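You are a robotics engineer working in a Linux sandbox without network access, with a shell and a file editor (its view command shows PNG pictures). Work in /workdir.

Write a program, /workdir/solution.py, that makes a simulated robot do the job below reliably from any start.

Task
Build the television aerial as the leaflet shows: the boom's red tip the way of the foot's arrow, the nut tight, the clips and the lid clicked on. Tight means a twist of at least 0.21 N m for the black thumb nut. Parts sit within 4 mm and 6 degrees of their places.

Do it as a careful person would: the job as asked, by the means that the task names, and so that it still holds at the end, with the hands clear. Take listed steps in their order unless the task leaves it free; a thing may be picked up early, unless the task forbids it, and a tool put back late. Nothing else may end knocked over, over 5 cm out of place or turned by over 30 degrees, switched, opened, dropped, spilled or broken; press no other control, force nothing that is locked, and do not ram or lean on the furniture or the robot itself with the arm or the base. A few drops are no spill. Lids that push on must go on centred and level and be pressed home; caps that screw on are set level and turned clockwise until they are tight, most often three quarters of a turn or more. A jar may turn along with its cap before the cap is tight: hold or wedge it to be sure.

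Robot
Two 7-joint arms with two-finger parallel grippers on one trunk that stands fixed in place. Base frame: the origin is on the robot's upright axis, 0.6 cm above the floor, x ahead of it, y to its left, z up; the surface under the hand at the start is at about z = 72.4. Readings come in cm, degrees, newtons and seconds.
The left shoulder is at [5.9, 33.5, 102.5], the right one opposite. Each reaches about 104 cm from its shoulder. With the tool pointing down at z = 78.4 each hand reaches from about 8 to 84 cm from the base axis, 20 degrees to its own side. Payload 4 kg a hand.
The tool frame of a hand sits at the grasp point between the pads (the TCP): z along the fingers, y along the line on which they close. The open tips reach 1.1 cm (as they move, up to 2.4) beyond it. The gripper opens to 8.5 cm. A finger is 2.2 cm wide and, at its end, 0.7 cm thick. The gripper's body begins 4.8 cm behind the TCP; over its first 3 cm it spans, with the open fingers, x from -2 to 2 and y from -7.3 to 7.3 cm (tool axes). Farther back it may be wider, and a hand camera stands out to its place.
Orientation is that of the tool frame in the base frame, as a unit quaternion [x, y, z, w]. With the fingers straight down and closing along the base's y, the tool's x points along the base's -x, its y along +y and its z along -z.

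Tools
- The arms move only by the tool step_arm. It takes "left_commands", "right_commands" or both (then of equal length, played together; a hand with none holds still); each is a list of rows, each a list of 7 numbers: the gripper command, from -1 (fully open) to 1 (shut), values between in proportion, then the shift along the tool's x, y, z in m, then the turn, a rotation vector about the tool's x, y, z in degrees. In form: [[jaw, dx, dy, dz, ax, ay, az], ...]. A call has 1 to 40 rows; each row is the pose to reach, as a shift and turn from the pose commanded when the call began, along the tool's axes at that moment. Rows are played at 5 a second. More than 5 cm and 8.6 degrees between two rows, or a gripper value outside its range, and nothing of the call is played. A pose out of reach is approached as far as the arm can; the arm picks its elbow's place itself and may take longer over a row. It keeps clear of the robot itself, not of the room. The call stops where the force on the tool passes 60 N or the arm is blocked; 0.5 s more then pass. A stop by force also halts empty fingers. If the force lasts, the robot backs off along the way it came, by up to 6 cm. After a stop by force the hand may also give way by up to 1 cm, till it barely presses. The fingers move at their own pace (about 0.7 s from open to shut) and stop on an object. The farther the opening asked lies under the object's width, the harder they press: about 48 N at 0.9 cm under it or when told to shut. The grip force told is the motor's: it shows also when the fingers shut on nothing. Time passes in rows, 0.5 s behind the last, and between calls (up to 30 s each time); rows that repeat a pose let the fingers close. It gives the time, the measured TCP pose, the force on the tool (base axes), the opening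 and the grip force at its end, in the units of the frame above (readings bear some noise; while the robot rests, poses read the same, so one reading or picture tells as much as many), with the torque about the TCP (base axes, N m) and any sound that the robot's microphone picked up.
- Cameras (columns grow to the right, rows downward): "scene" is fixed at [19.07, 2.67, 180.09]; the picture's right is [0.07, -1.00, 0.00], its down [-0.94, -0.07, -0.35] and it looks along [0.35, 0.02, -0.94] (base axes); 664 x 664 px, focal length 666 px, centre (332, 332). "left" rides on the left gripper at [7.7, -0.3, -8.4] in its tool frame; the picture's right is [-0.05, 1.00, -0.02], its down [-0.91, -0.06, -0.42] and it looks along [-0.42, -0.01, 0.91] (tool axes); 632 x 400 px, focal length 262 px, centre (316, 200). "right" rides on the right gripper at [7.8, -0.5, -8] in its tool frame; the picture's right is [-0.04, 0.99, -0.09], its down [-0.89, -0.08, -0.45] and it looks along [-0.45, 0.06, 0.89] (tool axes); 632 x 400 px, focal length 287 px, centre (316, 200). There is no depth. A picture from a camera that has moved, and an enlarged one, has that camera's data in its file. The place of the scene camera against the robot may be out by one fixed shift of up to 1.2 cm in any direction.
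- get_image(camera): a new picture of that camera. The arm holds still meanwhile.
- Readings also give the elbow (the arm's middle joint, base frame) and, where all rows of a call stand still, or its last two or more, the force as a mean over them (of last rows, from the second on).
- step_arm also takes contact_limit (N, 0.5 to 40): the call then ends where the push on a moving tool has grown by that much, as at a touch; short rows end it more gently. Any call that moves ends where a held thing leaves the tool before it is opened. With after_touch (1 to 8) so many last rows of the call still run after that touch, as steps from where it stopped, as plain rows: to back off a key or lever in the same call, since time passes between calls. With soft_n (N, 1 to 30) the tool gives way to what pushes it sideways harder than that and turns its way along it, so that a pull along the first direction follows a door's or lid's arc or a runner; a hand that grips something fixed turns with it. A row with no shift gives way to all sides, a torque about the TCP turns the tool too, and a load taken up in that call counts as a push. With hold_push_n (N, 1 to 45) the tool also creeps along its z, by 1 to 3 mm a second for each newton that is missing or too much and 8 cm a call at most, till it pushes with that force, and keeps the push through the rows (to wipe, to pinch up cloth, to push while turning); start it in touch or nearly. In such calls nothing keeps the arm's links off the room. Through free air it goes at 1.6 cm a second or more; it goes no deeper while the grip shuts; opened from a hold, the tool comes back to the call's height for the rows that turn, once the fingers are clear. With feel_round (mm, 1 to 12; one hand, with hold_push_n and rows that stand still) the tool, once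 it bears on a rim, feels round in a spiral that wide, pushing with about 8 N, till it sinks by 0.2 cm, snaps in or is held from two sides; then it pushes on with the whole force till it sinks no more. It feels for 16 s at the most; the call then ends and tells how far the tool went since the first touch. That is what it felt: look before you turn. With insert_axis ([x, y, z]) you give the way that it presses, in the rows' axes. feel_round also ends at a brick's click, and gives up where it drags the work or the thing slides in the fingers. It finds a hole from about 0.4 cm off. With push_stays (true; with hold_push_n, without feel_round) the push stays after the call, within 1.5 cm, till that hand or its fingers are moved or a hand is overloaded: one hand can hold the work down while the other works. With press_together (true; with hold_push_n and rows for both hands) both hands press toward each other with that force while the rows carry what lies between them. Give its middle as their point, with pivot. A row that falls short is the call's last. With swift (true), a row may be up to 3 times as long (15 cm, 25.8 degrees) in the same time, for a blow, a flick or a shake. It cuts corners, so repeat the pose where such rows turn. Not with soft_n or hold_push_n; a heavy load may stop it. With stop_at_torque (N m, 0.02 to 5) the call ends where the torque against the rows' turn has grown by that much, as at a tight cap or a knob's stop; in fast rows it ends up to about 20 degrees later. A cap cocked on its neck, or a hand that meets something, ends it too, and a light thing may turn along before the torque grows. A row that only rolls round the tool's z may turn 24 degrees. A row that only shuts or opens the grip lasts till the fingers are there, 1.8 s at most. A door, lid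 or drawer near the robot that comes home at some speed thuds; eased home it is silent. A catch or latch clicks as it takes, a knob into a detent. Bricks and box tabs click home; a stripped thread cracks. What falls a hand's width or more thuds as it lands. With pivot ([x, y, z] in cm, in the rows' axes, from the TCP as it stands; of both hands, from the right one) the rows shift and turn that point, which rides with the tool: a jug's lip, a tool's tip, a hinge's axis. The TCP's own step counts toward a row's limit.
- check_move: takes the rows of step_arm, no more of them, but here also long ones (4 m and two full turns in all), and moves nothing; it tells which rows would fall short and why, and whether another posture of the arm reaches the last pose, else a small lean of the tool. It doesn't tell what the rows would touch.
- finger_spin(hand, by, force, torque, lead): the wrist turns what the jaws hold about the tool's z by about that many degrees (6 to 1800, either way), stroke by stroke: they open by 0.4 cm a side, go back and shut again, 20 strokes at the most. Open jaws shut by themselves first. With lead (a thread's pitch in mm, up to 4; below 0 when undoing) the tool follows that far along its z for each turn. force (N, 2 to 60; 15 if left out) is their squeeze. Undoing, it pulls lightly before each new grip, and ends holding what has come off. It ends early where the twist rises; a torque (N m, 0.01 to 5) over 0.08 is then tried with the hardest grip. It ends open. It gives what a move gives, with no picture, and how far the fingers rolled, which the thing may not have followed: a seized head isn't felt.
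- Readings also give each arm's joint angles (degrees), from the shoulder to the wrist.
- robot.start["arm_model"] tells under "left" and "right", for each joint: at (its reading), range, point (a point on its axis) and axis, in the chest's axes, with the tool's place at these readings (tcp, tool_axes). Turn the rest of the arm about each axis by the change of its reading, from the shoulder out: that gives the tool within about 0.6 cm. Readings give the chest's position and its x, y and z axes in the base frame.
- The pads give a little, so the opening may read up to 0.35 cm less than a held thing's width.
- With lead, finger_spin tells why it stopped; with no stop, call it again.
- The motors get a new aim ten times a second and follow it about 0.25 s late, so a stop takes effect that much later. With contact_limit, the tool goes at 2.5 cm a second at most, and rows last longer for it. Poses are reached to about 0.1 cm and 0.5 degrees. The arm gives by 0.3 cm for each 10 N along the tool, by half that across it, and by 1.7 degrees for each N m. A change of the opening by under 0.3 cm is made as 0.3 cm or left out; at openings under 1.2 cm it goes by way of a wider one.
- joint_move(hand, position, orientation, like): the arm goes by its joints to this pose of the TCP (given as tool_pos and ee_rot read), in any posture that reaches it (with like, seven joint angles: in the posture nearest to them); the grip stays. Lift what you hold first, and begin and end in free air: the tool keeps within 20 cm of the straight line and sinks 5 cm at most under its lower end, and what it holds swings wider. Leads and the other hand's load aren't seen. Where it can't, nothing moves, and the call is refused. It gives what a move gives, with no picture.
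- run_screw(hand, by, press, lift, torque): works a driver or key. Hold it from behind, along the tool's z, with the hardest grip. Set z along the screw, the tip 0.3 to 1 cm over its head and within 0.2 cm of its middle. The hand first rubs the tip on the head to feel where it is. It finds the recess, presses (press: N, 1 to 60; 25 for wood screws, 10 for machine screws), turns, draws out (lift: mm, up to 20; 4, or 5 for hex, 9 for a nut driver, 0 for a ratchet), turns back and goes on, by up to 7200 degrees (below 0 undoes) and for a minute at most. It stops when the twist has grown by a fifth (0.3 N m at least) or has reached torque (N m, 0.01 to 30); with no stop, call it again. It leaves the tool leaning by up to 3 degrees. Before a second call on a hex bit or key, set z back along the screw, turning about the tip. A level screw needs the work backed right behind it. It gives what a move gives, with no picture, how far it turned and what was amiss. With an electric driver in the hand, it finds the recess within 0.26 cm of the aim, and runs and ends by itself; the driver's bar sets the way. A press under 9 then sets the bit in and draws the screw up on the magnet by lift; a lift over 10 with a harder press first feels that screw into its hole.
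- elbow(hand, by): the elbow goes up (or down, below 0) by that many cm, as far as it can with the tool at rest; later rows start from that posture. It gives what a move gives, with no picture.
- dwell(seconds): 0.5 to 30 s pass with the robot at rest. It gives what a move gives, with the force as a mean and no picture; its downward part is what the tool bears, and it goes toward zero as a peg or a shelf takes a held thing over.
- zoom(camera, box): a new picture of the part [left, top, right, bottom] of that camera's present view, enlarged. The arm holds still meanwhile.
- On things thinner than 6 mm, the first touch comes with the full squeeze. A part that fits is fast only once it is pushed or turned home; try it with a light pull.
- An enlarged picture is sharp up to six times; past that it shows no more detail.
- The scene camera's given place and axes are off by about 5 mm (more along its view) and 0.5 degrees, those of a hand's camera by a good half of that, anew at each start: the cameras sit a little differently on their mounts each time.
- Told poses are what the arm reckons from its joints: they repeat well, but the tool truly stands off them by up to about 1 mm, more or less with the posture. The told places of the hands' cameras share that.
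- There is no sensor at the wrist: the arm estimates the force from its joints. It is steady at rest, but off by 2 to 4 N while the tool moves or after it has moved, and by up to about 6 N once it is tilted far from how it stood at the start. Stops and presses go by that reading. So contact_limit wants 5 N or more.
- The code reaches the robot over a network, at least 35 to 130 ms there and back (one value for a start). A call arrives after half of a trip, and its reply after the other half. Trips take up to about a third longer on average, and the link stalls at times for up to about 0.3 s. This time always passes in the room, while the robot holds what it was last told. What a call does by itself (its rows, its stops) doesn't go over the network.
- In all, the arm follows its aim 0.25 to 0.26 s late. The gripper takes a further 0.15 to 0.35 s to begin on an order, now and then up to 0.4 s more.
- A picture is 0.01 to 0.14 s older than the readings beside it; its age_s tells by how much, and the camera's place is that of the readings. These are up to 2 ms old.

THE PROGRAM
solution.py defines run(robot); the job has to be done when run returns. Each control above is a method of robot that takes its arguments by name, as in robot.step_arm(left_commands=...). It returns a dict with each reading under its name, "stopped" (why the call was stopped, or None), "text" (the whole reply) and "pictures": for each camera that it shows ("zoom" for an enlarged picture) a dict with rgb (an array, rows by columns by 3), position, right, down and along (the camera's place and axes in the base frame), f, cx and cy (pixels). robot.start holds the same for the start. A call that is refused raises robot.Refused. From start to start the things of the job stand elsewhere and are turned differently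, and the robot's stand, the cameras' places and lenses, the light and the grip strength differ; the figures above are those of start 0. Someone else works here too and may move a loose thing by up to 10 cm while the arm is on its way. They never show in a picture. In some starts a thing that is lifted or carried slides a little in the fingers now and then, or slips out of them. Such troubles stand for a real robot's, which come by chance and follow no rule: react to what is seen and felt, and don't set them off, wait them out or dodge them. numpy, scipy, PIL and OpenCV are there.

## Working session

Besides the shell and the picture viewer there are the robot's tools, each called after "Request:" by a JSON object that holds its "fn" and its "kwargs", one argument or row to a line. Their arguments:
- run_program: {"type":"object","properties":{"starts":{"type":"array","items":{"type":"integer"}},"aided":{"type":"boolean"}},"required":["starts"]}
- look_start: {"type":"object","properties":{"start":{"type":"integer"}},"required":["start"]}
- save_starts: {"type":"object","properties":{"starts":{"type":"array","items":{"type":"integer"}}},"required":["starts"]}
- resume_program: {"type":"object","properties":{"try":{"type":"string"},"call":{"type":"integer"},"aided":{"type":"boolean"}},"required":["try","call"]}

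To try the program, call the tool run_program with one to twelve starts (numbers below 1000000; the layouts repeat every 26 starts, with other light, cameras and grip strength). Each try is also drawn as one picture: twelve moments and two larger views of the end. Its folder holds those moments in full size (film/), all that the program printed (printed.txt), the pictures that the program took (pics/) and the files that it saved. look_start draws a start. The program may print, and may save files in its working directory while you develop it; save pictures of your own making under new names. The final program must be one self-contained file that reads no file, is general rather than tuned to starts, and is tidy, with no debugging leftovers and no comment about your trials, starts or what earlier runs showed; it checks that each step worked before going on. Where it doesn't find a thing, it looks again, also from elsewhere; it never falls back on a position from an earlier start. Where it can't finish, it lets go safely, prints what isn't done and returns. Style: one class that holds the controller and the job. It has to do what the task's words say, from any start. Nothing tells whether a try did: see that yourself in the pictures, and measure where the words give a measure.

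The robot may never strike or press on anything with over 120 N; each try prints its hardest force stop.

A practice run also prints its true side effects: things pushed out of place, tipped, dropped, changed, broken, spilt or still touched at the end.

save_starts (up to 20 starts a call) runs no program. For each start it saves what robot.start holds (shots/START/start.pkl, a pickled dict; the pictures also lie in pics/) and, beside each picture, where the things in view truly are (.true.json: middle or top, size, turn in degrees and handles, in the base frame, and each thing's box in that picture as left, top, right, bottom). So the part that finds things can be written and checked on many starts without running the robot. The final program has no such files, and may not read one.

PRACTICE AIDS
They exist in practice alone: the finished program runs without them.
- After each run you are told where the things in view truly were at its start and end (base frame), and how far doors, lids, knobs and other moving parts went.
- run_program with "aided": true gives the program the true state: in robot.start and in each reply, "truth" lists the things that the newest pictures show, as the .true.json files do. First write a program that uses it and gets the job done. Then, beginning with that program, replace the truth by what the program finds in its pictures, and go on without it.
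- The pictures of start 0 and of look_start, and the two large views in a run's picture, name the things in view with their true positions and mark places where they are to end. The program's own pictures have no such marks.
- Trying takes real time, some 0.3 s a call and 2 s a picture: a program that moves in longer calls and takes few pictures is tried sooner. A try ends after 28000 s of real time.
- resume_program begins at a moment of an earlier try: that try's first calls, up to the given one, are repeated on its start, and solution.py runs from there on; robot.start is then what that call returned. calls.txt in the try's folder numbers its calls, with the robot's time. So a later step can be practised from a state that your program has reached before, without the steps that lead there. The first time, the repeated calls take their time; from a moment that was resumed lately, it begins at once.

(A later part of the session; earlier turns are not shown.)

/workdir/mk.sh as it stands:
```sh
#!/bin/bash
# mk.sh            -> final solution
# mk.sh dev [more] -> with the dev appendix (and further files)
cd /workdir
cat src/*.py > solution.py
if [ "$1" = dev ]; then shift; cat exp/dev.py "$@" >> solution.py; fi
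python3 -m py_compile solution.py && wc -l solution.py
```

```bash
cd /workdir && sed -n 260,600p src/40_job.py
```

```text
        if boom is not None:
            sized = fit([(model, view) for view in views], boom.pose, 0.2, 0.2, stretch=0.01)
            self.scale = round(self.scale * (1 + 2 * sized.growth) / 3, 3)
        self.parts = [SimpleNamespace(kind=kind, model=part_model(kind, self.scale), pose=None, known=False,
                                      doubted=False, built=False, clicks=np.inf, presses=0)
                      for kind in PATCHES for _ in RIBS.get(kind, [0])]
        self.part("foot").pose, self.part("foot").known = foot.pose, True
        missing = [part for part in self.parts[1:] if not self.find(part, views)]
        views.clear()
        if missing:
            views = self.survey(4.0)
            for part in missing:
                self.find(part, views)

    def find(self, part, views, **options):
        """Seeks a part in wide views; tells whether it was found."""
        found = search(views, part.kind, part.model, self.board, self.known(), mirages=self.mirages, **options)
        if found is not None:
            part.pose, part.known = found.pose, True
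        return part.known

    def hunt(self, part):
        """Looks for a missing part, however it lies: from above where it was last, then all over the table."""
        near, part.pose, part.doubted = None if part.pose is None else part.pose[:3, 3], None, True
        looks = [partial(self.views_over, near)] * (near is not None) + [partial(self.survey, 4.0), self.survey]
        perches = [Perch(0)] + [Perch(7.0 * self.scale)] * self.part("boom").built
        if part.kind == "nut":  # it is as dark as the foot's plate
            plate = np.array(list(itertools.product(np.linspace(-7, 7, 8), np.linspace(-4.2, 4.2, 5), [2.3])))
            perches.insert(1, Perch(1.2 * self.scale, carry(self.part("foot").pose, plate * self.scale)))
        for look in looks:
            if self.find(part, look(), near=near, tumbled=True, perches=perches, wary=look is not looks[-1]):
                return
        self.mirages = []
        raise RuntimeError(f"the {part.kind} is nowhere to be seen")

    def move_aerial(self, motion):
        for part in self.built():
            part.pose = motion @ part.pose

    def hunt_aerial(self):
        """Finds what is built so far after it has been moved."""
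        base, self.aerial_moved = self.part("boom" if self.part("boom").built else "foot"), False
        views, model = self.views_over(base.pose[:3, 3]), joined(self.built(), base.pose)
        height = apart(base.pose, self.part("foot").pose)
        for likely, _ in leads(views, base.kind, base.model, self.board, height=height):
            found = fit([(model, view) for view in views], likely[0][1], 0.35, (0.3, 0.3, 1.5))
            if found.score > SEEN:
                return self.move_aerial(found.pose @ inv(base.pose))

    def past_others(self, part, views):
        """The views, with the part's neighbours as things that may hide it."""
        return [screened(view, [other for other in self.known(part) if apart(other.pose, part.pose) < 25])
                for view in views]

    def refit(self, part, views, slack, angle):
        """Corrects a part's pose if the views show it there; gives the score, or nan if too little is in sight."""
        pairs = [(part.model, view) for view in self.past_others(part, views)]
        found = fit(pairs, part.pose, slack, tilt_doubt(part.kind, angle), part.model.middle)
        score = found.score if found.count >= 40 else np.nan
        if score > SEEN:
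            part.pose = found.pose
        return score

    def refit_held(self, hand, views, sideways=0.05):
        """Measures how the held part sits between the pads now."""
        part, tool = self.held[hand], self.pose(hand)
        pinch = carry(part.grip, (0, 0, tip_reach(part.width) - 0.6))
        roll = 0.5 if part.width > FIRM else 4.0
        found = max((fit([(part.model, view) for view in views], part.pose, (slack, sideways, slack),
                         (roll, 12 * slack, 10 * sideways), pinch, axes=tool[:3, :3]) for slack in (0.15, 0.6)),
                    key=lambda found: round(found.score, 2))
        if found.score < SEEN:
            raise RuntimeError(f"the {part.kind} has shifted in the fingers")
        part.pose, part.grip = found.pose, inv(found.pose) @ tool

    def refit_aerial(self, views, point):
        """Corrects the pose of all that is built so far, which may have slid on the mat."""
        frame, loose = shift(*point), self.known(*self.built())
        pairs = [(joined(self.built(), frame), screened(view, loose)) for view in views]
        found = fit(pairs, frame, (0.35, 0.35, 0.08), (0.1, 0.1, 1.5))
        if found.score < SEEN - 0.03 * self.setbacks:
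            self.lose(self.part("foot"), "has been moved")
        self.move_aerial(found.pose @ inv(frame))

    def inspect(self, hand, part):
        """Checks from close by that a loose part and its neighbours are where they were, and corrects their poses."""
        self.jaws(hand, WIDE_OPEN)
        span = min(max(part.model.high - part.model.low) + 3, 14)
        views = self.close_views(hand, carry(part.pose, part.model.middle), span)
        found = close_fit(self.past_others(part, views), part.kind, part.model, part.pose)
        if found.count < 40 or found.score < (0.45 if part.doubted else SEEN):
            self.lose(part, "isn't where it was")
        part.pose, part.doubted = found.pose, part.doubted and bool(found.score < 0.8)
        neighbours = [other for other in self.known(part, *self.built()) if clearance([other], [part], 5) < 5]
        for other in neighbours:
            if self.refit(other, views[:1], 0.15, 2.0) < 0.5 and not other.doubted:
                other.known = False
        if not all(other.known for other in neighbours):
            raise RuntimeError(f"things next to the {part.kind} have been moved")

    def look_at(self, part):
        """Inspects a part from the easiest free place over it."""
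        tools = np.array([tool_pose(carry(part.pose, part.model.middle), yaw, (ahead, aside)) @ shift(z=-back)
                          for back in (9, 14) for yaw in range(0, 360, 30)
                          for ahead in (0, 15, 30) for aside in (-20, 0, 20)])
        options = [(cost + apart(tool, part.pose) / 3, hand, tool) for hand, arm in self.arms.items()
                   for cost, tool in zip(effort(arm, tools), tools) if cost < np.inf]
        for _, hand, tool in sorted(options, key=lambda option: option[0]):
            if clearance([body(hand_model(WIDE_OPEN), tool)], self.obstacles(None)) > 2.0:
                self.park(OTHER[hand])
                self.travel(hand, tool)
                return self.inspect(hand, part)

    # ------------------------------------------------------------ taking and putting down

    def room_for(self, part, pose, grip, width, play):
        """How clear of everything the hand, open by the play, stays on its way to a grip on the part at the pose."""
        sunk = self.board.pose[2, 3] - carry(pose, part.model.points)[:, 2].min()
        ground = [self.floor(np.clip(sunk - BOARD_THICKNESS, 0, MAT_THICKNESS)),
                  body(self.board.model, self.board.pose @ shift(z=-np.clip(sunk, 0, 0.3) * (sunk < 0.4)))]
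        hands = [body(hand_model(round(width + play, 1)), pose @ grip @ shift(z=-back)) for back in (0, 1.5, 4)]
        least = max(0.15 - 0.1 * self.setbacks, -0.15)
        if (clearance([hands[0], body(hand_model(round(width, 1)), pose @ grip)], ground, least) < least
                or clearance(hands[:1], [body(part.model, pose)], 0.1) < 0.1):
            return -1.0
        return clearance(hands, self.obstacles(part), 1.0)

    def exit_for(self, part, hand, grip, width):
        """The shifts by which a gripped part comes up, or None. From under the aerial they lead sideways first."""
        fingers = body(hand_model(round(width, 1)), part.pose @ grip)

        def margins(others):
            return [(other, min(clearance([part], [other], 0.5), max(clearance([fingers], [other]), 0)) - 0.1)
                    for other in others]

        def is_free(start, end, others):
            return all(clearance(displaced([part, fingers], shift(*step)), [other], margin) >= margin
                       for step in np.linspace(start, end, 2 + int(np.linalg.norm(end - start)))
                       for other, margin in others)

        if part.built or is_free(UP, 8 * UP, margins(self.built())):
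            return [4 * UP]
        around = margins(self.obstacles(part) + [self.board])
        for far, rise, bearing in itertools.product((3, 6, 10, 14), (1.2, 0.4), range(0, 360, 30)):
            out = carry(turn(z=bearing), (far, 0, rise))
            if (effort(self.arms[hand], shift(*out) @ fingers.pose, 65) < np.inf
                    and is_free(rise * UP, out, around) and is_free(out, out + 7 * UP, around)):
                return [rise * UP, out, out + 3 * UP]
        return None

    def plan_grip(self, part, onward=None, suits=None):
        """The best grip on a loose part as (hand, index, play), or None.

        onward(hand) gives each grip's cost for what is to follow; suits(hand, grip, width) has the last word.
        """
        ways, options = grips(part.kind, self.scale), []
        tools = part.pose @ ways.poses
        shunned = sum(np.maximum(4 - 2 * np.linalg.norm(tools - missed, axis=(1, 2)), 0) for missed in self.misses)
        for hand, arm in self.arms.items():
            costs = ways.costs + shunned + effort(arm, tools, min(42.0 + 10 * self.setbacks, 62.0))
            costs += onward(hand) if onward else 0.0
            options += [(costs[index], hand, index) for index in np.flatnonzero(costs < np.inf)]
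        best, least = None, np.inf
        for cost, hand, index in sorted(options):
            if cost >= least:
                break
            for play, toll in ((1.5, 0.0), (0.9, 0.6)):
                grip, width = ways.poses[index], ways.widths[index]
                room = self.room_for(part, part.pose, grip, width, play)
                total = cost + toll + 4 * (1 - room) ** 2
                if (room > 0.1 and total < least and (suits is None or suits(hand, grip, width) is not None)
                        and self.exit_for(part, hand, grip, width)):
                    best, least = (hand, index, play), total
        return best

    def close_on(self, hand, part, index, play):
        """Goes in from the stand-off, shuts the fingers and checks what they have."""
        ways = grips(part.kind, self.scale)
        goal, width = part.pose @ ways.poses[index], ways.widths[index]
        self.misses.append(goal)
        self.jaws(hand, width + play)
        if self.feel(hand, goal @ shift(z=0.1 * min(self.setbacks, 2) * (width < FIRM)), 6.0, 0.45):
            self.back_off(hand, 0.15)
        if apart(self.pose(hand), goal @ shift(z=0.25 * (width < FIRM))) > 0.55:
            raise RuntimeError(f"the fingers met something over the {part.kind}")
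        self.jaws(hand, 0.0)
        if self.width(hand) < 0.25 and part.doubted:
            self.lose(part, "isn't where it seemed")
        if not max(width - 0.4, 0.3) < self.width(hand) < width + 0.3:
            self.jaws(hand, width + play)
            raise RuntimeError(f"the fingers missed the {part.kind}")
        off = inv(self.misses.pop()) @ self.pose(hand)
        part.grip, part.width, part.doubted = ways.poses[index] @ shift(off[0, 3], 0, off[2, 3]), width, False

    def take(self, part, plan):
        """Looks closely at a loose part and grips it as plan() says; gives the hand."""
        ways = grips(part.kind, self.scale)
        for _ in range(4):
            choice = plan()
            if choice is None:
                self.look_at(part)
                choice = plan()
            if choice is None and part.doubted and self.setbacks > 3:
                self.lose(part, "isn't where it seemed")
            if choice is None:
                raise RuntimeError(f"no way to grip the {part.kind}")
            hand, index, play = choice
            self.park(OTHER[hand])
            self.travel(hand, part.pose @ ways.poses[index] @ shift(z=-STAND_OFF))
            self.inspect(hand, part)
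            if self.room_for(part, part.pose, ways.poses[index], ways.widths[index], play) > 0.05:
                self.close_on(hand, part, index, play)
                self.held[hand] = part
                return hand
        raise RuntimeError(f"no room for the fingers at the {part.kind}")

    def pick_up(self, part, plan):
        """Takes a part and lifts it, unless something holds it down; gives the hand."""
        hand = self.take(part, plan)
        start, steps = self.pose(hand), self.exit_for(part, hand, part.grip, part.width)
        if steps is None or self.follow(hand, [shift(*step) @ start for step in steps], 0.5, contact_limit=10.0):
            self.follow(hand, [start], 0.5)
            self.let_go(hand)
            raise RuntimeError(f"the {part.kind} is caught")
        return hand

    def let_go(self, hand, play=1.2):
        part = self.held.pop(hand)
        self.jaws(hand, max(self.width(hand), part.width) + play)
        self.back_off(hand)

    def set_down(self, hand):
        """Puts the held part down at a free place."""
        self.park(OTHER[hand])
        goal = self.free_place(hand) @ self.held[hand].grip
        self.travel(hand, shift(z=2.5) @ goal)
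        self.feel(hand, shift(z=-0.15) @ goal)
        self.let_go(hand)

    def free_place(self, hand):
        """A pose for the held part on the board or the mat, clear of the others and easy to reach."""
        part, (depth, length) = self.held[hand], self.board.half
        hanging = tool_pose(np.zeros(3), yaw_and_lean(self.pose(hand))[0]) @ inv(part.grip)
        flat = placed(inv(self.board.pose) @ levelled(hanging), np.zeros(3))
        flat = shift(z=-carry(flat, part.model.points)[:, 2].min()) @ flat
        yaws = [0, *(np.arange(0, 360, 45) - heading(flat[:3, np.abs(flat[2, :3]).argmin()]))]
        spots = np.array([shift(x, y, -BOARD_THICKNESS * (x < -depth)) @ turn(z=yaw) @ flat for yaw in yaws
                          for x in np.arange(1.25 - depth - MAT_DEPTH, depth, 1.25) for y in np.arange(-36, 37, 3)])
        poses = self.board.pose @ spots
        change = np.linalg.norm((poses - part.pose) / [3, 3, 3, 25], axis=(1, 2))
        from_site = np.abs(carry(inv(self.site), poses[:, :3, 3])[:, 1])
        from_shoulder = np.linalg.norm(poses[:, :2, 3] - self.arms[hand].shoulder[:2], axis=1)
        costs = (effort(self.arms[hand], poses @ part.grip, 75) + np.abs(change - 0.2 * self.setbacks)
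                 + np.maximum(from_shoulder - 62, 0) / 2 + np.maximum(22 - from_site, 0) / 5 * (part.kind != "boom"))
        others = self.obstacles(part) + self.reserved + [self.building_room(11)] * (part.kind != "boom")
        best, least = None, np.inf
        for index in feasible(costs):
            if costs[index] >= least:
                break
            x, y, _ = carry(spots[index], part.model.points).T
            on_mat = 1 - depth - MAT_DEPTH < x.min() and x.max() < -depth - 2.5
            if np.abs(y).max() < length - 1 and (on_mat or np.abs(x).max() < depth - 0.5):
                room = clearance([body(part.model, poses[index])], others, 3.5)
                total = costs[index] + 0.3 * (3.5 - room) ** 2
                if (room > 0.5 and total < least
                        and self.room_for(part, shift(z=0.8) @ poses[index], part.grip, part.width, 1.5) > 0.5):
                    best, least = poses[index], total
        if best is None:
            raise RuntimeError(f"no free place for the {part.kind}")
        return best

    def building_room(self, half_width):
        return body(make_model([box(23, half_width, (0, 12))], scale=self.scale, pitch=1.0), self.site)

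    def move_aside(self, part, depth=0):
        self.uncover(part, depth)
        self.set_down(self.pick_up(part, partial(self.plan_grip, part)))

    def uncover(self, part, depth=0):
        """Moves away what lies over a part, and then its nearest neighbours till the fingers have room."""
        loose = self.known(part, self.part("foot"), *self.built())
        rising = [body(part.model, shift(z=z) @ part.pose) for z in np.arange(0.6, 3.1, 0.4)]
        for other in sorted(loose, key=lambda other: clearance(rising, [other], 4)):
            room = clearance(rising, [other], 4)
            if depth < 2 and (room < -0.25 or room < 4 and self.plan_grip(part) is None):
                self.move_aside(other, depth + 1)

    def hold_board(self, hand, passing):
        """Holds the board down with the fingertips, well clear of the passing bodies; tells whether there was room."""
        (depth, length), side = self.board.half, SIDE_OF[hand]
        tools = self.board.pose @ np.array([tool_pose((x, y * side, tip_reach(0)), yaw) for yaw in range(0, 360, 45)
                                            for x in np.arange(2 - depth, 2, 2) for y in np.arange(length - 2, 5, -2)])
        for tool in tools[feasible(effort(self.arms[hand], tools) + np.abs(36 - tools[:, 1, 3] * side) / 10)]:
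            fingers = [body(hand_model(0.0), tool)]
            if clearance(fingers, self.obstacles(None)) > 0.8 and clearance(fingers, passing, 7.0) > 6.0:
                self.bear_on(hand, self.touch(hand, tool), 22.0)
                return True
        return False

    def carry_foot(self, *stops):
        """Takes the foot, with what is built on it, through the poses to the last one.

        A stretched arm may bear only part of its weight, so the other hand keeps the board from being dragged along.
        """
        foot = self.part("foot")
        handle = self.part("nut") if self.part("nut").built else foot
        arrivals = stops[-1] @ inv(foot.pose) @ handle.pose @ grips(handle.kind, self.scale).poses
        hand = self.take(handle, partial(self.plan_grip, handle, lambda hand: effort(self.arms[hand], arrivals)))
        grip, level = inv(foot.pose) @ handle.pose @ handle.grip, foot.pose[2, 3] + 1.3
        tools = [shift(z=level - stop[2, 3]) @ stop @ grip for stop in (foot.pose, *stops)]
        path = [pose for a, b in zip(tools, tools[1:]) for pose in sweep(self.arms[hand], a, b)]
        helped = clearance([foot], [self.board]) < 0.5 and self.hold_board(
            OTHER[hand], [one for tool in path[::3] for one in self.load(hand, tool)])
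        self.follow(hand, path, 1.0)
        self.feel(hand, shift(z=-1.0) @ stops[-1] @ grip, 8.0, 0.25)
        self.let_go(hand)
        if helped:
            self.back_off(OTHER[hand])
        foot.built = True
        self.move_aerial(stops[-1] @ inv(foot.pose))
        self.jaws(hand, WIDE_OPEN)
        saddle = self.seat_of(STEPS[0])[:3, 3]
        self.refit_aerial(self.close_views(hand, saddle, 14), saddle)

    def draw_aerial_from(self, part):
        """Sets the aerial aside, so that a part that has fallen under it lies open."""
        home, others = self.part("foot").pose, self.known(*self.built()) + [self.room]
        column = [body(part.model, shift(z=z) @ part.pose) for z in (0, 5)]

        def aerial_at(way):
            return displaced(self.built(), home @ shift(*way) @ inv(home))

        ways = np.array(list(itertools.product(range(-30, 31, 4), (-5, 0, 5))))
        merits = np.array([clearance(column, aerial_at(way), 7.0) - 0.05 * np.abs(way).sum() for way in ways])
        for way in ways[feasible(np.where(merits > 1, -merits, np.inf))]:
            if all(clearance(aerial_at(u * way), others, 0.3) > u - 0.8 for u in np.linspace(0.2, 1, 5)):
                return self.carry_foot(home @ shift(*way))
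        raise RuntimeError(f"the {part.kind} is out of reach")

    # ------------------------------------------------------------ bringing a part to its seat
```

```bash
cd /workdir && sed -n 600,940p src/40_job.py
```

```text
    def seat_of(self, step):
        return self.part(step.base).pose @ shift(*np.multiply(step.seat, self.scale))

    def seat_effort(self, kind, seat, hand, grip):
        return np.array([effort(self.arms[hand], seat @ same @ grip, 3.0 if kind == "nut" else 33.0)
                         for same in alike(kind)])

    def seat_for(self, part, seat, hand, grip, width):
        """Of the ways round in which a part fits its seat, the best for this grip, or None."""
        lifted = shift(z=0.4 if part.kind == "balun" else 0.1)
        least = (-0.1 if hand in self.held else 0.05) - 0.05 * self.setbacks
        for index in feasible(self.seat_effort(part.kind, seat, hand, grip)):
            pose = seat @ alike(part.kind)[index]
            if width > FIRM and self.room_for(part, pose @ lifted, grip, width, 0.4) > least:
                return pose
        return None

    def meeting_for(self, part, seat, giver, grip, width):
        """Where and by which grip the other hand can take the part over to seat it: (pose, index), or None."""
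        taker, ways = OTHER[giver], grips(part.kind, self.scale)
        points, offers = [carry(self.part("foot").pose, (-3, -17, height)) for height in (11, 14, 17, 21, 25)], []
        for index in np.flatnonzero((ways.widths > FIRM) & (ways.poses[:, 2, 2] < -0.999)):
            poses = meetings(grip, ways.poses[index], SIDE_OF[giver], points)
            costs = (effort(self.arms[giver], poses @ grip, 105) + poses[:, 2, 3] / 3
                     + effort(self.arms[taker], poses @ ways.poses[index], 105) + 3 * ways.costs[index])
            offers.append((costs.min(), index, poses[feasible(costs)]))
        giving = [body(hand_model(round(width + play, 1)), grip) for play in (0, 1.8)]
        least = 0.0 if giver in self.held else 0.15 if part.kind == "nut" else 0.25
        for _, index, poses in sorted(offers, key=lambda offer: offer[0]):
            taking = [body(hand_model(round(min(ways.widths[index] + play, WIDE_OPEN), 1)),
                           ways.poses[index] @ shift(z=-back))
                      for play, back in ((0, 0), (1.6, 0), (1.6, 2), (WIDE_OPEN, STAND_OFF))]
            if (clearance(taking, giving, 0.3) > least
                    and self.seat_for(part, seat, taker, ways.poses[index], ways.widths[index]) is not None):
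                for pose in poses:
                    group = displaced(giving + taking, pose) + [body(part.model, pose)]
                    if clearance(group, self.obstacles(part) + [self.board, self.floor()], 2.0) >= 2.0:
                        return pose, index
        return None

    def plan_fetch(self, part, seat):
        """A grip with which a part can be seated, or be handed over if it doesn't lie upright."""
        ways = grips(part.kind, self.scale)
        if tilt(part.pose) > TOPPLED:
            at_clip = np.abs((ways.poses @ [0, 0, 1.8, 1])[:, 1]) < 3.9 * self.scale * (part.kind in ROD_LENGTH)
            return self.plan_grip(part, lambda hand: np.where(at_clip, np.inf, 1 - SIDE_OF[hand] * ways.poses[:, 2, 1]),
                                  partial(self.meeting_for, part, seat))
        return self.plan_grip(part, lambda hand: self.seat_effort(part.kind, seat, hand, ways.poses).min(0),
                              partial(self.seat_for, part, seat))

    def hand_over(self, giver, seat):
        """The other hand takes the held part from its top; gives that hand."""
        part, taker = self.held[giver], OTHER[giver]
        meeting, ways = self.meeting_for(part, seat, giver, part.grip, part.width), grips(part.kind, self.scale)
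        if meeting is None:
            raise RuntimeError(f"the {part.kind} can't be handed over as it is held")
        pose, index = meeting
        self.travel(giver, pose @ part.grip)
        self.jaws(taker, WIDE_OPEN)
        self.travel(taker, part.pose @ ways.poses[index] @ shift(z=-STAND_OFF))
        self.refit_held(giver, self.close_views(taker, carry(part.pose, part.model.middle), 10), 0.2)
        self.close_on(taker, part, index, 1.6)
        self.held[taker] = self.held.pop(giver)
        self.jaws(giver, self.width(giver) + 1.8)
        self.back_off(giver)
        self.park(giver)
        return taker

    def fetch(self, kind, seat):
        """Gets a part of this kind into a hand that can seat it; gives the hand."""
        spare = [part for part in self.parts if part.kind == kind and not part.built]
        if not any(part.known for part in spare):
            self.hunt(spare[0])
        spare = sorted((part for part in spare if part.known), key=lambda part: apart(part.pose, seat))
        part = next((part for part in spare if self.plan_fetch(part, seat)), spare[0])
        self.uncover(part)
        if self.plan_fetch(part, seat) is None:
            if self.setbacks > 1 and clearance([part], [self.building_room(11)]) < 0 and self.plan_grip(part) is None:
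                self.draw_aerial_from(part)
            self.move_aside(part)
            self.place_foot()
        hand = self.pick_up(part, partial(self.plan_fetch, part, seat))
        return self.hand_over(hand, seat) if tilt(part.pose) > TOPPLED else hand

    def look_at_seat(self, hand, step):
        """Fresh views of the step's seat, with which the aerial's pose is corrected."""
        point = carry(self.seat_of(step), (0, 0, step.entry + 1))
        views = self.close_views(hand, point, 9)
        if hand in self.held:
            self.refit_held(hand, views)
        self.refit_aerial(views, point)
        self.refit(self.part(step.base), views, 0.08, 0.7)
        return views

    def aim(self, hand, step):
        """The tool's pose with the held part in its seat."""
        part, seat = self.held[hand], self.seat_of(step)
        pose = min((seat @ same for same in alike(part.kind)), key=lambda pose: np.abs(pose - part.pose).sum())
        if apart(part.pose, seat) > 8 or tilt(inv(pose) @ part.pose) > (3 if part.kind == "nut" else 12):
            pose = self.seat_for(part, seat, hand, part.grip, part.width)
        if pose is None:
            raise RuntimeError(f"the {part.kind} can't be seated as it is held")
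        return pose @ part.grip

    def lower_into(self, hand, step):
        """Lowers the held part into its seat, by eye and then by feel."""
        entry = step.entry * self.scale
        proud = {"nut": 0.7, "balun": 0.75, "boom": 0.3}.get(step.kind, 0.35) + 0.05 * self.setbacks
        for attempt in range(4):
            self.travel(hand, shift(z=entry + 1.8) @ self.aim(hand, step))
            self.look_at_seat(hand, step)
            goal = self.aim(hand, step)
            self.follow(hand, [shift(z=entry + 0.6) @ goal], 1.5)
            self.feel(hand, shift(z=-0.35) @ goal, 7.0, 0.2)
            left = self.pose(hand)[2, 3] - goal[2, 3]
            if left > proud and attempt and step.kind in ("boom", "nut"):
                self.play(hand, np.zeros((5, 6)), hold_push_n=9, feel_round=3)
                left = self.pose(hand)[2, 3] - goal[2, 3]
            if left < proud or self.clicks > self.held[hand].clicks:
                return
            self.lift(hand, entry + 1.8 - left)
        raise RuntimeError(f"the {step.kind} doesn't go into its seat")

    def seat(self, hand, step):
        """Seats the held part. If it slips out just over the seat, that is where it is looked for first."""
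        part = self.held[hand]
        part.clicks, part.presses = self.clicks, 0
        try:
            self.lower_into(hand, step)
        finally:
            if not part.known and apart(part.pose, self.seat_of(step)) < 5:
                part.pose, part.known = self.seat_of(step) @ shift(z=0.3), True

    def sits(self, part, step, proud=0.9):
        off, angle = misfit(part.kind, part.pose, self.seat_of(step))
        return np.linalg.norm(off[:2]) < 0.4 and abs(off[2]) < proud and angle < 6

    def check_seated(self, hand, part, step, proud):
        self.jaws(hand, WIDE_OPEN)
        views = self.look_at_seat(hand, step)
        part.pose = self.seat_of(step)
        if not self.refit(part, views, 0.2, 3.0) > SEEN:
            self.lose(part, "isn't in its seat")
        if not self.sits(part, step, proud):
            raise RuntimeError(f"the {part.kind} doesn't sit right")

    # ------------------------------------------------------------ making parts fast

    def over_boom(self, hand, x, z, yaws=(90, -90), lean=0.0):
        """The easiest tool pose over the boom with the shut fingertips at x and z."""
        spot = self.part("boom").pose @ shift(x * self.scale, 0, z * self.scale) @ turn(y=lean)
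        tools = np.array([spot @ turn(z=yaw) @ turn(x=180) @ shift(z=-tip_reach(0)) for yaw in yaws])
        return tools[effort(self.arms[hand], tools).argmin()]

    def top_of(self, part):
        """Where a seated part's top is along the boom and above it, and the hand on that side."""
        boom = self.part("boom").pose
        x, _, z = carry(inv(boom) @ part.pose, (0, 0, PRESS_HEIGHT.get(part.kind, 2.98) * self.scale)) / self.scale
        return x, z, "left" if x * boom[1, 0] > 0 else "right"

    def touch(self, hand, tool):
        """Sets the shut fingertips down at the pose; gives the force that was read in free air."""
        self.jaws(hand, 0.0)
        self.travel(hand, tool @ shift(z=-2.5))
        self.follow(hand, [tool @ shift(z=-1.0)], 1.5)
        free = self.push(hand)
        self.feel(hand, tool @ shift(z=0.5), 6.0, 0.2)
        return free

    def bear_on(self, hand, free, force, clicks=np.inf):
        """Pushes down, step by step, up to the force or till there have been more clicks than these."""
        for _ in range(12):
            lacking = force - (self.push(hand) - free)
            if lacking < 2 or self.clicks > clicks:
                break
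            self.follow(hand, [shift(z=-min(0.4, lacking / 30)) @ self.pose(hand)], 0.2)

    def press(self, part):
        """Presses a seated part till it clicks, the other hand keeping the aerial from tipping; gives the hand."""
        x, z, hand = self.top_of(part)
        helper, far_out = OTHER[hand], abs(x) > 10
        part.presses += 1
        self.park(helper)
        if far_out:
            rest = self.top_of(self.part("lid"))[:2] if x > 0 else (11.0, 1.5)
            self.bear_on(helper, self.touch(helper, self.over_boom(helper, *rest)), 14.0)
        self.bear_on(hand, self.touch(hand, self.over_boom(hand, x, z)), 42.0 + 5 * part.presses, part.clicks)
        self.back_off(hand, STAND_OFF + 1)
        if far_out:
            self.back_off(helper)
        return hand

    def tighten(self, hand):
        """Runs the held nut down the stud while the other hand holds the boom; tells whether it got tight."""
        nut, helper = self.held.pop(hand), OTHER[hand]
        end = SIDE_OF[helper] * np.sign(self.part("boom").pose[1, 0])
        hold = self.over_boom(helper, 17.0 * end, 0.1, [90 - 90 * end], 25 * end)
        self.jaws(helper, 4.0)
        self.travel(helper, hold @ shift(z=-4))
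        self.feel(helper, hold)
        self.jaws(helper, 0.0)
        stops, level = 0, self.seat_of(STEPS[1])[2, 3] + 0.8 + tip_reach(nut.width)
        for _ in range(7):
            reason = str(self.call("finger_spin", hand=hand, by=1800, lead=1.0, torque=NUT_TORQUE)["stopped"])
            self.opening[hand] = self.width(hand)
            stops = stops + 1 if "torque asked for" in reason else 0
            if stops == 2 or "nothing" in reason:
                break
            self.lift(hand, level - self.pose(hand)[2, 3])
        self.jaws(hand, nut.width + 1.6)
        self.jaws(helper, 4.0)
        self.back_off(helper)
        self.back_off(hand)
        return stops > 0

    # ------------------------------------------------------------ the steps

    def place_foot(self):
        """Brings the foot to the middle of the mat, where both hands reach all of the aerial."""
        foot = self.part("foot")
        if not foot.known:
            self.hunt(foot)
        (along, across, height), angle = misfit("foot", foot.pose, self.site)
        if foot.built and np.hypot(along, across) < 3 and angle < 10:
            return
        share = min(1.0, 9.0 / max(abs(across), 1.0))
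        turned = self.site @ shift(along * share, across * share, height)
        drawn = placed(foot.pose, turned[:3, 3])
        self.reserved = [body(foot.model, pose) for u in np.linspace(0.1, 1, 10) for pose in (
            foot.pose + u * (drawn - foot.pose), turned @ turn(z=180 * u), turned + u * (self.site - turned))]
        in_way = [part for part in self.known(foot, *self.built())
                  if clearance([part], self.reserved) < min(0.8, clearance([part], [foot]) - 0.2)
                  or part.kind != "boom" and clearance([part], [self.building_room(8)]) < 0]
        for part in sorted(in_way, key=lambda part: part.pose[0, 3]):
            self.move_aside(part)
        self.carry_foot(drawn, turned, self.site)
        self.reserved = []

    def bring(self, step):
        """Gets a hand to the step's seat with the part in it, whether that is there already or not."""
        seat = self.seat_of(step)
        for part in self.known(*self.built()):
            if part.kind == step.kind and part.presses < 2 and self.sits(part, step):
                part.clicks = min(part.clicks, self.clicks)
                if part.kind == "nut":
                    return self.take(part, partial(self.plan_fetch, part, seat)), part
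                x, z, hand = self.top_of(part)
                self.park(OTHER[hand])
                self.travel(hand, self.over_boom(hand, x, z + STAND_OFF))
                return hand, part
        hand = self.fetch(step.kind, seat)
        self.seat(hand, step)
        return hand, self.held[hand]

    def install(self, step):
        """Does one step of the leaflet, or what is left of it, and checks it."""
        self.place_foot()
        hand, part = self.bring(step)
        if part.kind == "nut":
            fast = self.tighten(hand)
        else:
            if hand in self.held:
                self.let_go(hand, 0.7)
            if part.kind not in ("boom", "balun") and self.clicks == part.clicks:
                self.check_seated(hand, part, step, 0.7)
                hand = self.press(part)
            fast = part.kind in ("boom", "balun") or self.clicks > part.clicks
        self.check_seated(hand, part, step, 0.4)
        if not fast:
            raise RuntimeError(f"the {part.kind} isn't fast")
        part.built = True

    def withdraw(self):
        """Draws the hands back from the work; the heavy foot is let down where it is."""
        for hand in sorted(SIDE_OF, key=lambda hand: hand in self.held):
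            if hand not in self.held:
                if self.pose(hand)[2, 3] < ROUGH_LEVEL + 27:
                    if self.width(hand) > self.opening[hand] + 0.3:
                        self.jaws(hand, self.width(hand) + 1.0)
                    self.back_off(hand, 5.0)
            elif self.held[hand].kind == "foot" or self.held[hand].built:
                self.feel(hand, shift(z=-3.0) @ self.pose(hand), 8.0)
                self.let_go(hand)
            else:
                self.lift(hand, 3.0)

    def recover(self):
        """Frees the hands after a setback, and looks for whatever has fallen or been moved."""
        self.withdraw()
        if self.aerial_moved:
            self.hunt_aerial()
        for hand in list(self.held):
            self.set_down(hand)
        for part in self.parts:
            if not part.known and part.pose is not None:
                self.hunt(part)

    def persist(self, action, *arguments):
        """Tries an action till it works; tells whether it did."""
        self.mirages, self.misses = [], []
        for tries in range(TRIES):
            self.setbacks = min(tries, 5)
            try:
                if self.setbacks:
                    self.recover()
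                action(*arguments)
                return True
            except Exception as setback:
                print(f"setback: {setback}")
        return False

    def leave(self, hand):
        """Lays down what the hand may still hold, right where it is, and takes the hand away."""
        if hand in self.held:
            self.feel(hand, shift(z=-30.0) @ self.pose(hand), 6.0, 0.5)
            self.let_go(hand)
        self.park(hand)

    def build(self):
        """Goes through the job in the leaflet's order, and stops at a step that can't be done."""
        jobs = [*[(self.calibrate, hand) for hand in SIDE_OF], (self.take_stock,), (self.place_foot,),
                *[(self.install, step) for step in STEPS]]
        if all(self.persist(*job) for job in jobs):
            print("the aerial is built")
        else:
            print("not done:", ", ".join(step.kind for step in STEPS[max(len(self.built()) - 1, 0):]))
            with suppress(Exception):
                self.recover()
        for hand in SIDE_OF:
            with suppress(Exception):
                self.leave(hand)


def run(robot):
    AerialBuilder(robot).build()
```

```bash
cd /workdir && ./mk.sh dev && cat exp/dev.py | head -120 && df -h /workdir | tail -1 && free -g | head -2
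```

```text
1979 solution.py


# ======================================================================== DEV ONLY
import pickle, time, traceback, os, sys
np.set_printoptions(precision=2, suppress=True, linewidth=170)
KIND = {'aerial foot': 'foot', 'aerial boom': 'boom', 'green balun board': 'balun', 'black thumb nut': 'nut',
        'long reflector rod': 'reflector', 'folded dipole loop': 'dipole', 'grey dipole lid': 'lid',
        'blue director rod': 'blue', 'yellow director rod': 'yellow', 'orange director rod': 'orange'}
RESUME = None
STOP_AFTER = 99
_print = print
_log = []
_me = []
def log(*a):
    if not _log: _log.append(open('log.txt', 'w'))
    b = _me[0]
    _print('%4d %6.1f' % (b.n, b.last['time']), ' ' * b.depth + ' '.join(str(x) for x in a), file=_log[0], flush=True)
def print(*a):
    log('PRINT', *a); _print('[%d]' % _me[0].n, *[str(x).replace('setback: ', '').replace('the ', '').replace(' out of fingers', '') for x in a], end='; ')
def brief(x):
    if isinstance(x, np.ndarray) and x.shape == (4, 4):
        if x[2, 2] < -0.2:
            y, l = yaw_and_lean(x); return 'T(%.2f %.2f %.2f y%.0f l%.0f,%.0f)' % (*x[:3, 3], y, *l)
        return 'P(%.2f %.2f %.2f y%.1f t%.1f)' % (*x[:3, 3], wrap(heading(x[:3, 1]) - 90), tilt(x))
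    if isinstance(x, Step): return '%s@%g' % (x.kind, x.seat[0])
    if isinstance(x, SimpleNamespace): return (getattr(x, 'kind', '') + brief(x.pose)) if hasattr(x, 'pose') else 'view'
    if isinstance(x, (list, tuple)): return '[' + ' '.join(brief(y) for y in x[:4]) + ('..' if len(x) > 4 else '') + ']'
    if isinstance(x, (float, np.floating)): return '%.2f' % x
    if callable(x): return 'f'
    return str(x)
_fit = fit
_fits = []
def fit(pairs, pose, *a, **k):
    r = _fit(pairs, pose, *a, **k); _fits.append((pairs, pose, a, k, r)); del _fits[:-6]; return r
def slim(v):
    d = {k: x for k, x in vars(v).items() if k not in ('tone', 'coarse')}; return d
class Spy:
    def __init__(s, robot): s.r = robot; s.start = robot.start; s.Refused = robot.Refused
    def __getattr__(s, name):
        def f(**k):
            try: r = getattr(s.r, name)(**k)
            except s.Refused as e: log('REFUSED', name, e); raise
            _me[0].note(name, k, r); return r
        return f
class Dev(AerialBuilder):
    def __init__(s, robot):
        s.n = 0; s.depth = 0; s.nv = 0; s.truth = robot.start.get('truth'); _me.append(s); s.t0 = time.time()
        super().__init__(Spy(robot))
    def call(s, name, **k):
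        s.n += 1
        return super().call(name, **k)
    def note(s, name, k, r):
        s.last.update(r)
        if r.get('truth'): s.truth = r['truth']
        if name not in ('get_image', 'zoom'):
            for h in SIDE_OF:
                if k.get('hand') == h or h + '_commands' in k or name == 'dwell' and h == getattr(s, 'lasthand', None):
                    s.lasthand = h; l = s.last
                    extra = [x for x in r['text'].split('\n') if not x.startswith(('left', 'right', 'chest', 'time', 'stopped', 'stops so'))]
                    log('.', name[:5], h[0], len(k.get(h + '_commands', [])), {a: b for a, b in k.items() if 'comm' not in a and a != 'hand' and name != 'joint_move'} or '',
                        brief(s.pose(h)), 'F', l[h + '_contact_force'], 'Tz', l[h + '_torque'][2], 'w', l[h + '_width'], 'g', l[h + '_grasp_force'],
                        'J', [round(j) for j in l[h + '_joint angles']], 'tw%.0f' % posture(s.arms[h], s.pose(h)).twist,
                        'E', [round(j) for j in l[h + '_elbow']], 'STOP ' + r['stopped'].replace('stopped in ', '').replace('the force on the tool changed by as much as was asked', 'touch').split('; the commanded')[0] if r['stopped'] else '', extra or '')
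        return r
    def view(s, hand, picture):
        v = super().view(hand, picture); s.nv += 1; v.id = s.n; v.tool = s.pose(hand); v.truth = s.truth; v.width = s.width(hand)
        os.makedirs('v', exist_ok=True)
        pickle.dump({**slim(v), 'png': cv2.imencode('.png', np.rint(picture['rgb']).astype('u1'))[1]}, open('v/%d.pkl' % s.n, 'wb'))
        return v
    def err(s, thing):
        if not s.truth: return ''
        m = thing.model; c = carry(thing.pose, (m.points.min(0) + m.points.max(0)) / 2)
        T = [t for t in s.truth if KIND.get(t['name']) == thing.kind]
        if not T: return 'no truth'
        t = min(T, key=lambda t: np.linalg.norm(t['centre'] - c))
        return 'ERR %s yaw %.1f/%s tilt %.1f/%s z %s' % (c - t['centre'], wrap(heading(thing.pose[:3, 1]) - 90), t['yaw'], tilt(thing.pose), t['tilt'], t['foot_top_z'])
    def keep(s, tag, k=1):
        os.makedirs('f', exist_ok=True)
        F = [([(m, v.id, v.screens) for m, v in p], pose, a, kw, r) for p, pose, a, kw, r in _fits[-k:]]
        pickle.dump(F, open('f/%d_%s.pkl' % (s.n, tag), 'wb'))
        return ' '.join('sc %.2f n%d mv %s %.1f' % (r.score, r.count, r.pose[:3, 3] - pose[:3, 3], np.linalg.norm(turn_of(inv(pose) @ r.pose))) for _, pose, _, _, r in F)
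    def refit(s, thing, views, *a, **k):
        r = super().refit(thing, views, *a, **k); log('refit', brief(thing), bool(r > SEEN), s.keep(thing.kind), s.err(thing)); return r
    def inspect(s, hand, part):
        global close_fit
        inner = close_fit
        def logged(*a):
            _fits.clear(); r = inner(*a); t = SimpleNamespace(kind=part.kind, model=part.model, pose=r.pose)
            log('refit', brief(t), 'sc %.2f' % r.score, s.err(t), s.keep('close', len(_fits))); return r
        close_fit = logged
        try: return super().inspect(hand, part)
        finally: close_fit = inner
    def refit_held(s, hand, *a):
        t = s.held[hand]
        try: return super().refit_held(hand, *a)
        finally: log('refit_held', brief(t), s.keep('held', 2), s.err(t))
    def refit_aerial(s, *a, **k):
        try: return super().refit_aerial(*a, **k)
        finally: log('refit_aerial', s.keep('aerial'), [s.err(t) for t in s.built()][:2][-1:])
    def find(s, part, views, **k):
        t = time.process_time(); r = super().find(part, views, **k)
        log('find', part.kind, [v.id for v in views], k.get('height'), *([brief(part), s.err(part)] if r else ['NONE']), 'cpu %.0f' % (time.process_time() - t)); return r
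    def checkpoint(s, tag):
        os.makedirs('c', exist_ok=True); s.lastread = {k: v for k, v in s.last.items() if k != 'pictures'}
        pickle.dump({k: v for k, v in vars(s).items() if k not in ('robot', 'last', 'depth', 't0')}, open('c/%d.pkl' % s.n, 'wb')); log('CHECKPOINT', tag)
    def persist(s, action, *a):
        s.stage = getattr(s, 'stage', -1) + 1
        if s.stage < s.skip: return True
        if s.stage > (s.skip if STOP_AFTER is None else STOP_AFTER): raise SystemExit
        s.checkpoint(s.stage); return super().persist(action, *a)
    skip = 0
def traced(name):
    inner = getattr(Dev, name)
    def f(s, *a, **k):
        log('>', name, *map(brief, a)); s.depth += 1; t = time.process_time()
        try: r = inner(s, *a, **k)
        except Exception as e:
            if not hasattr(e, 'seen'):
                e.seen = 1; log('RAISE', e); s.checkpoint('err')
                if not isinstance(e, RuntimeError): log(traceback.format_exc()); _print('BUG', repr(e))
/dev/vda        252G   19G   63G  23% /
               total        used        free      shared  buff/cache   available
Mem:               3           0           3           0           0           3
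```

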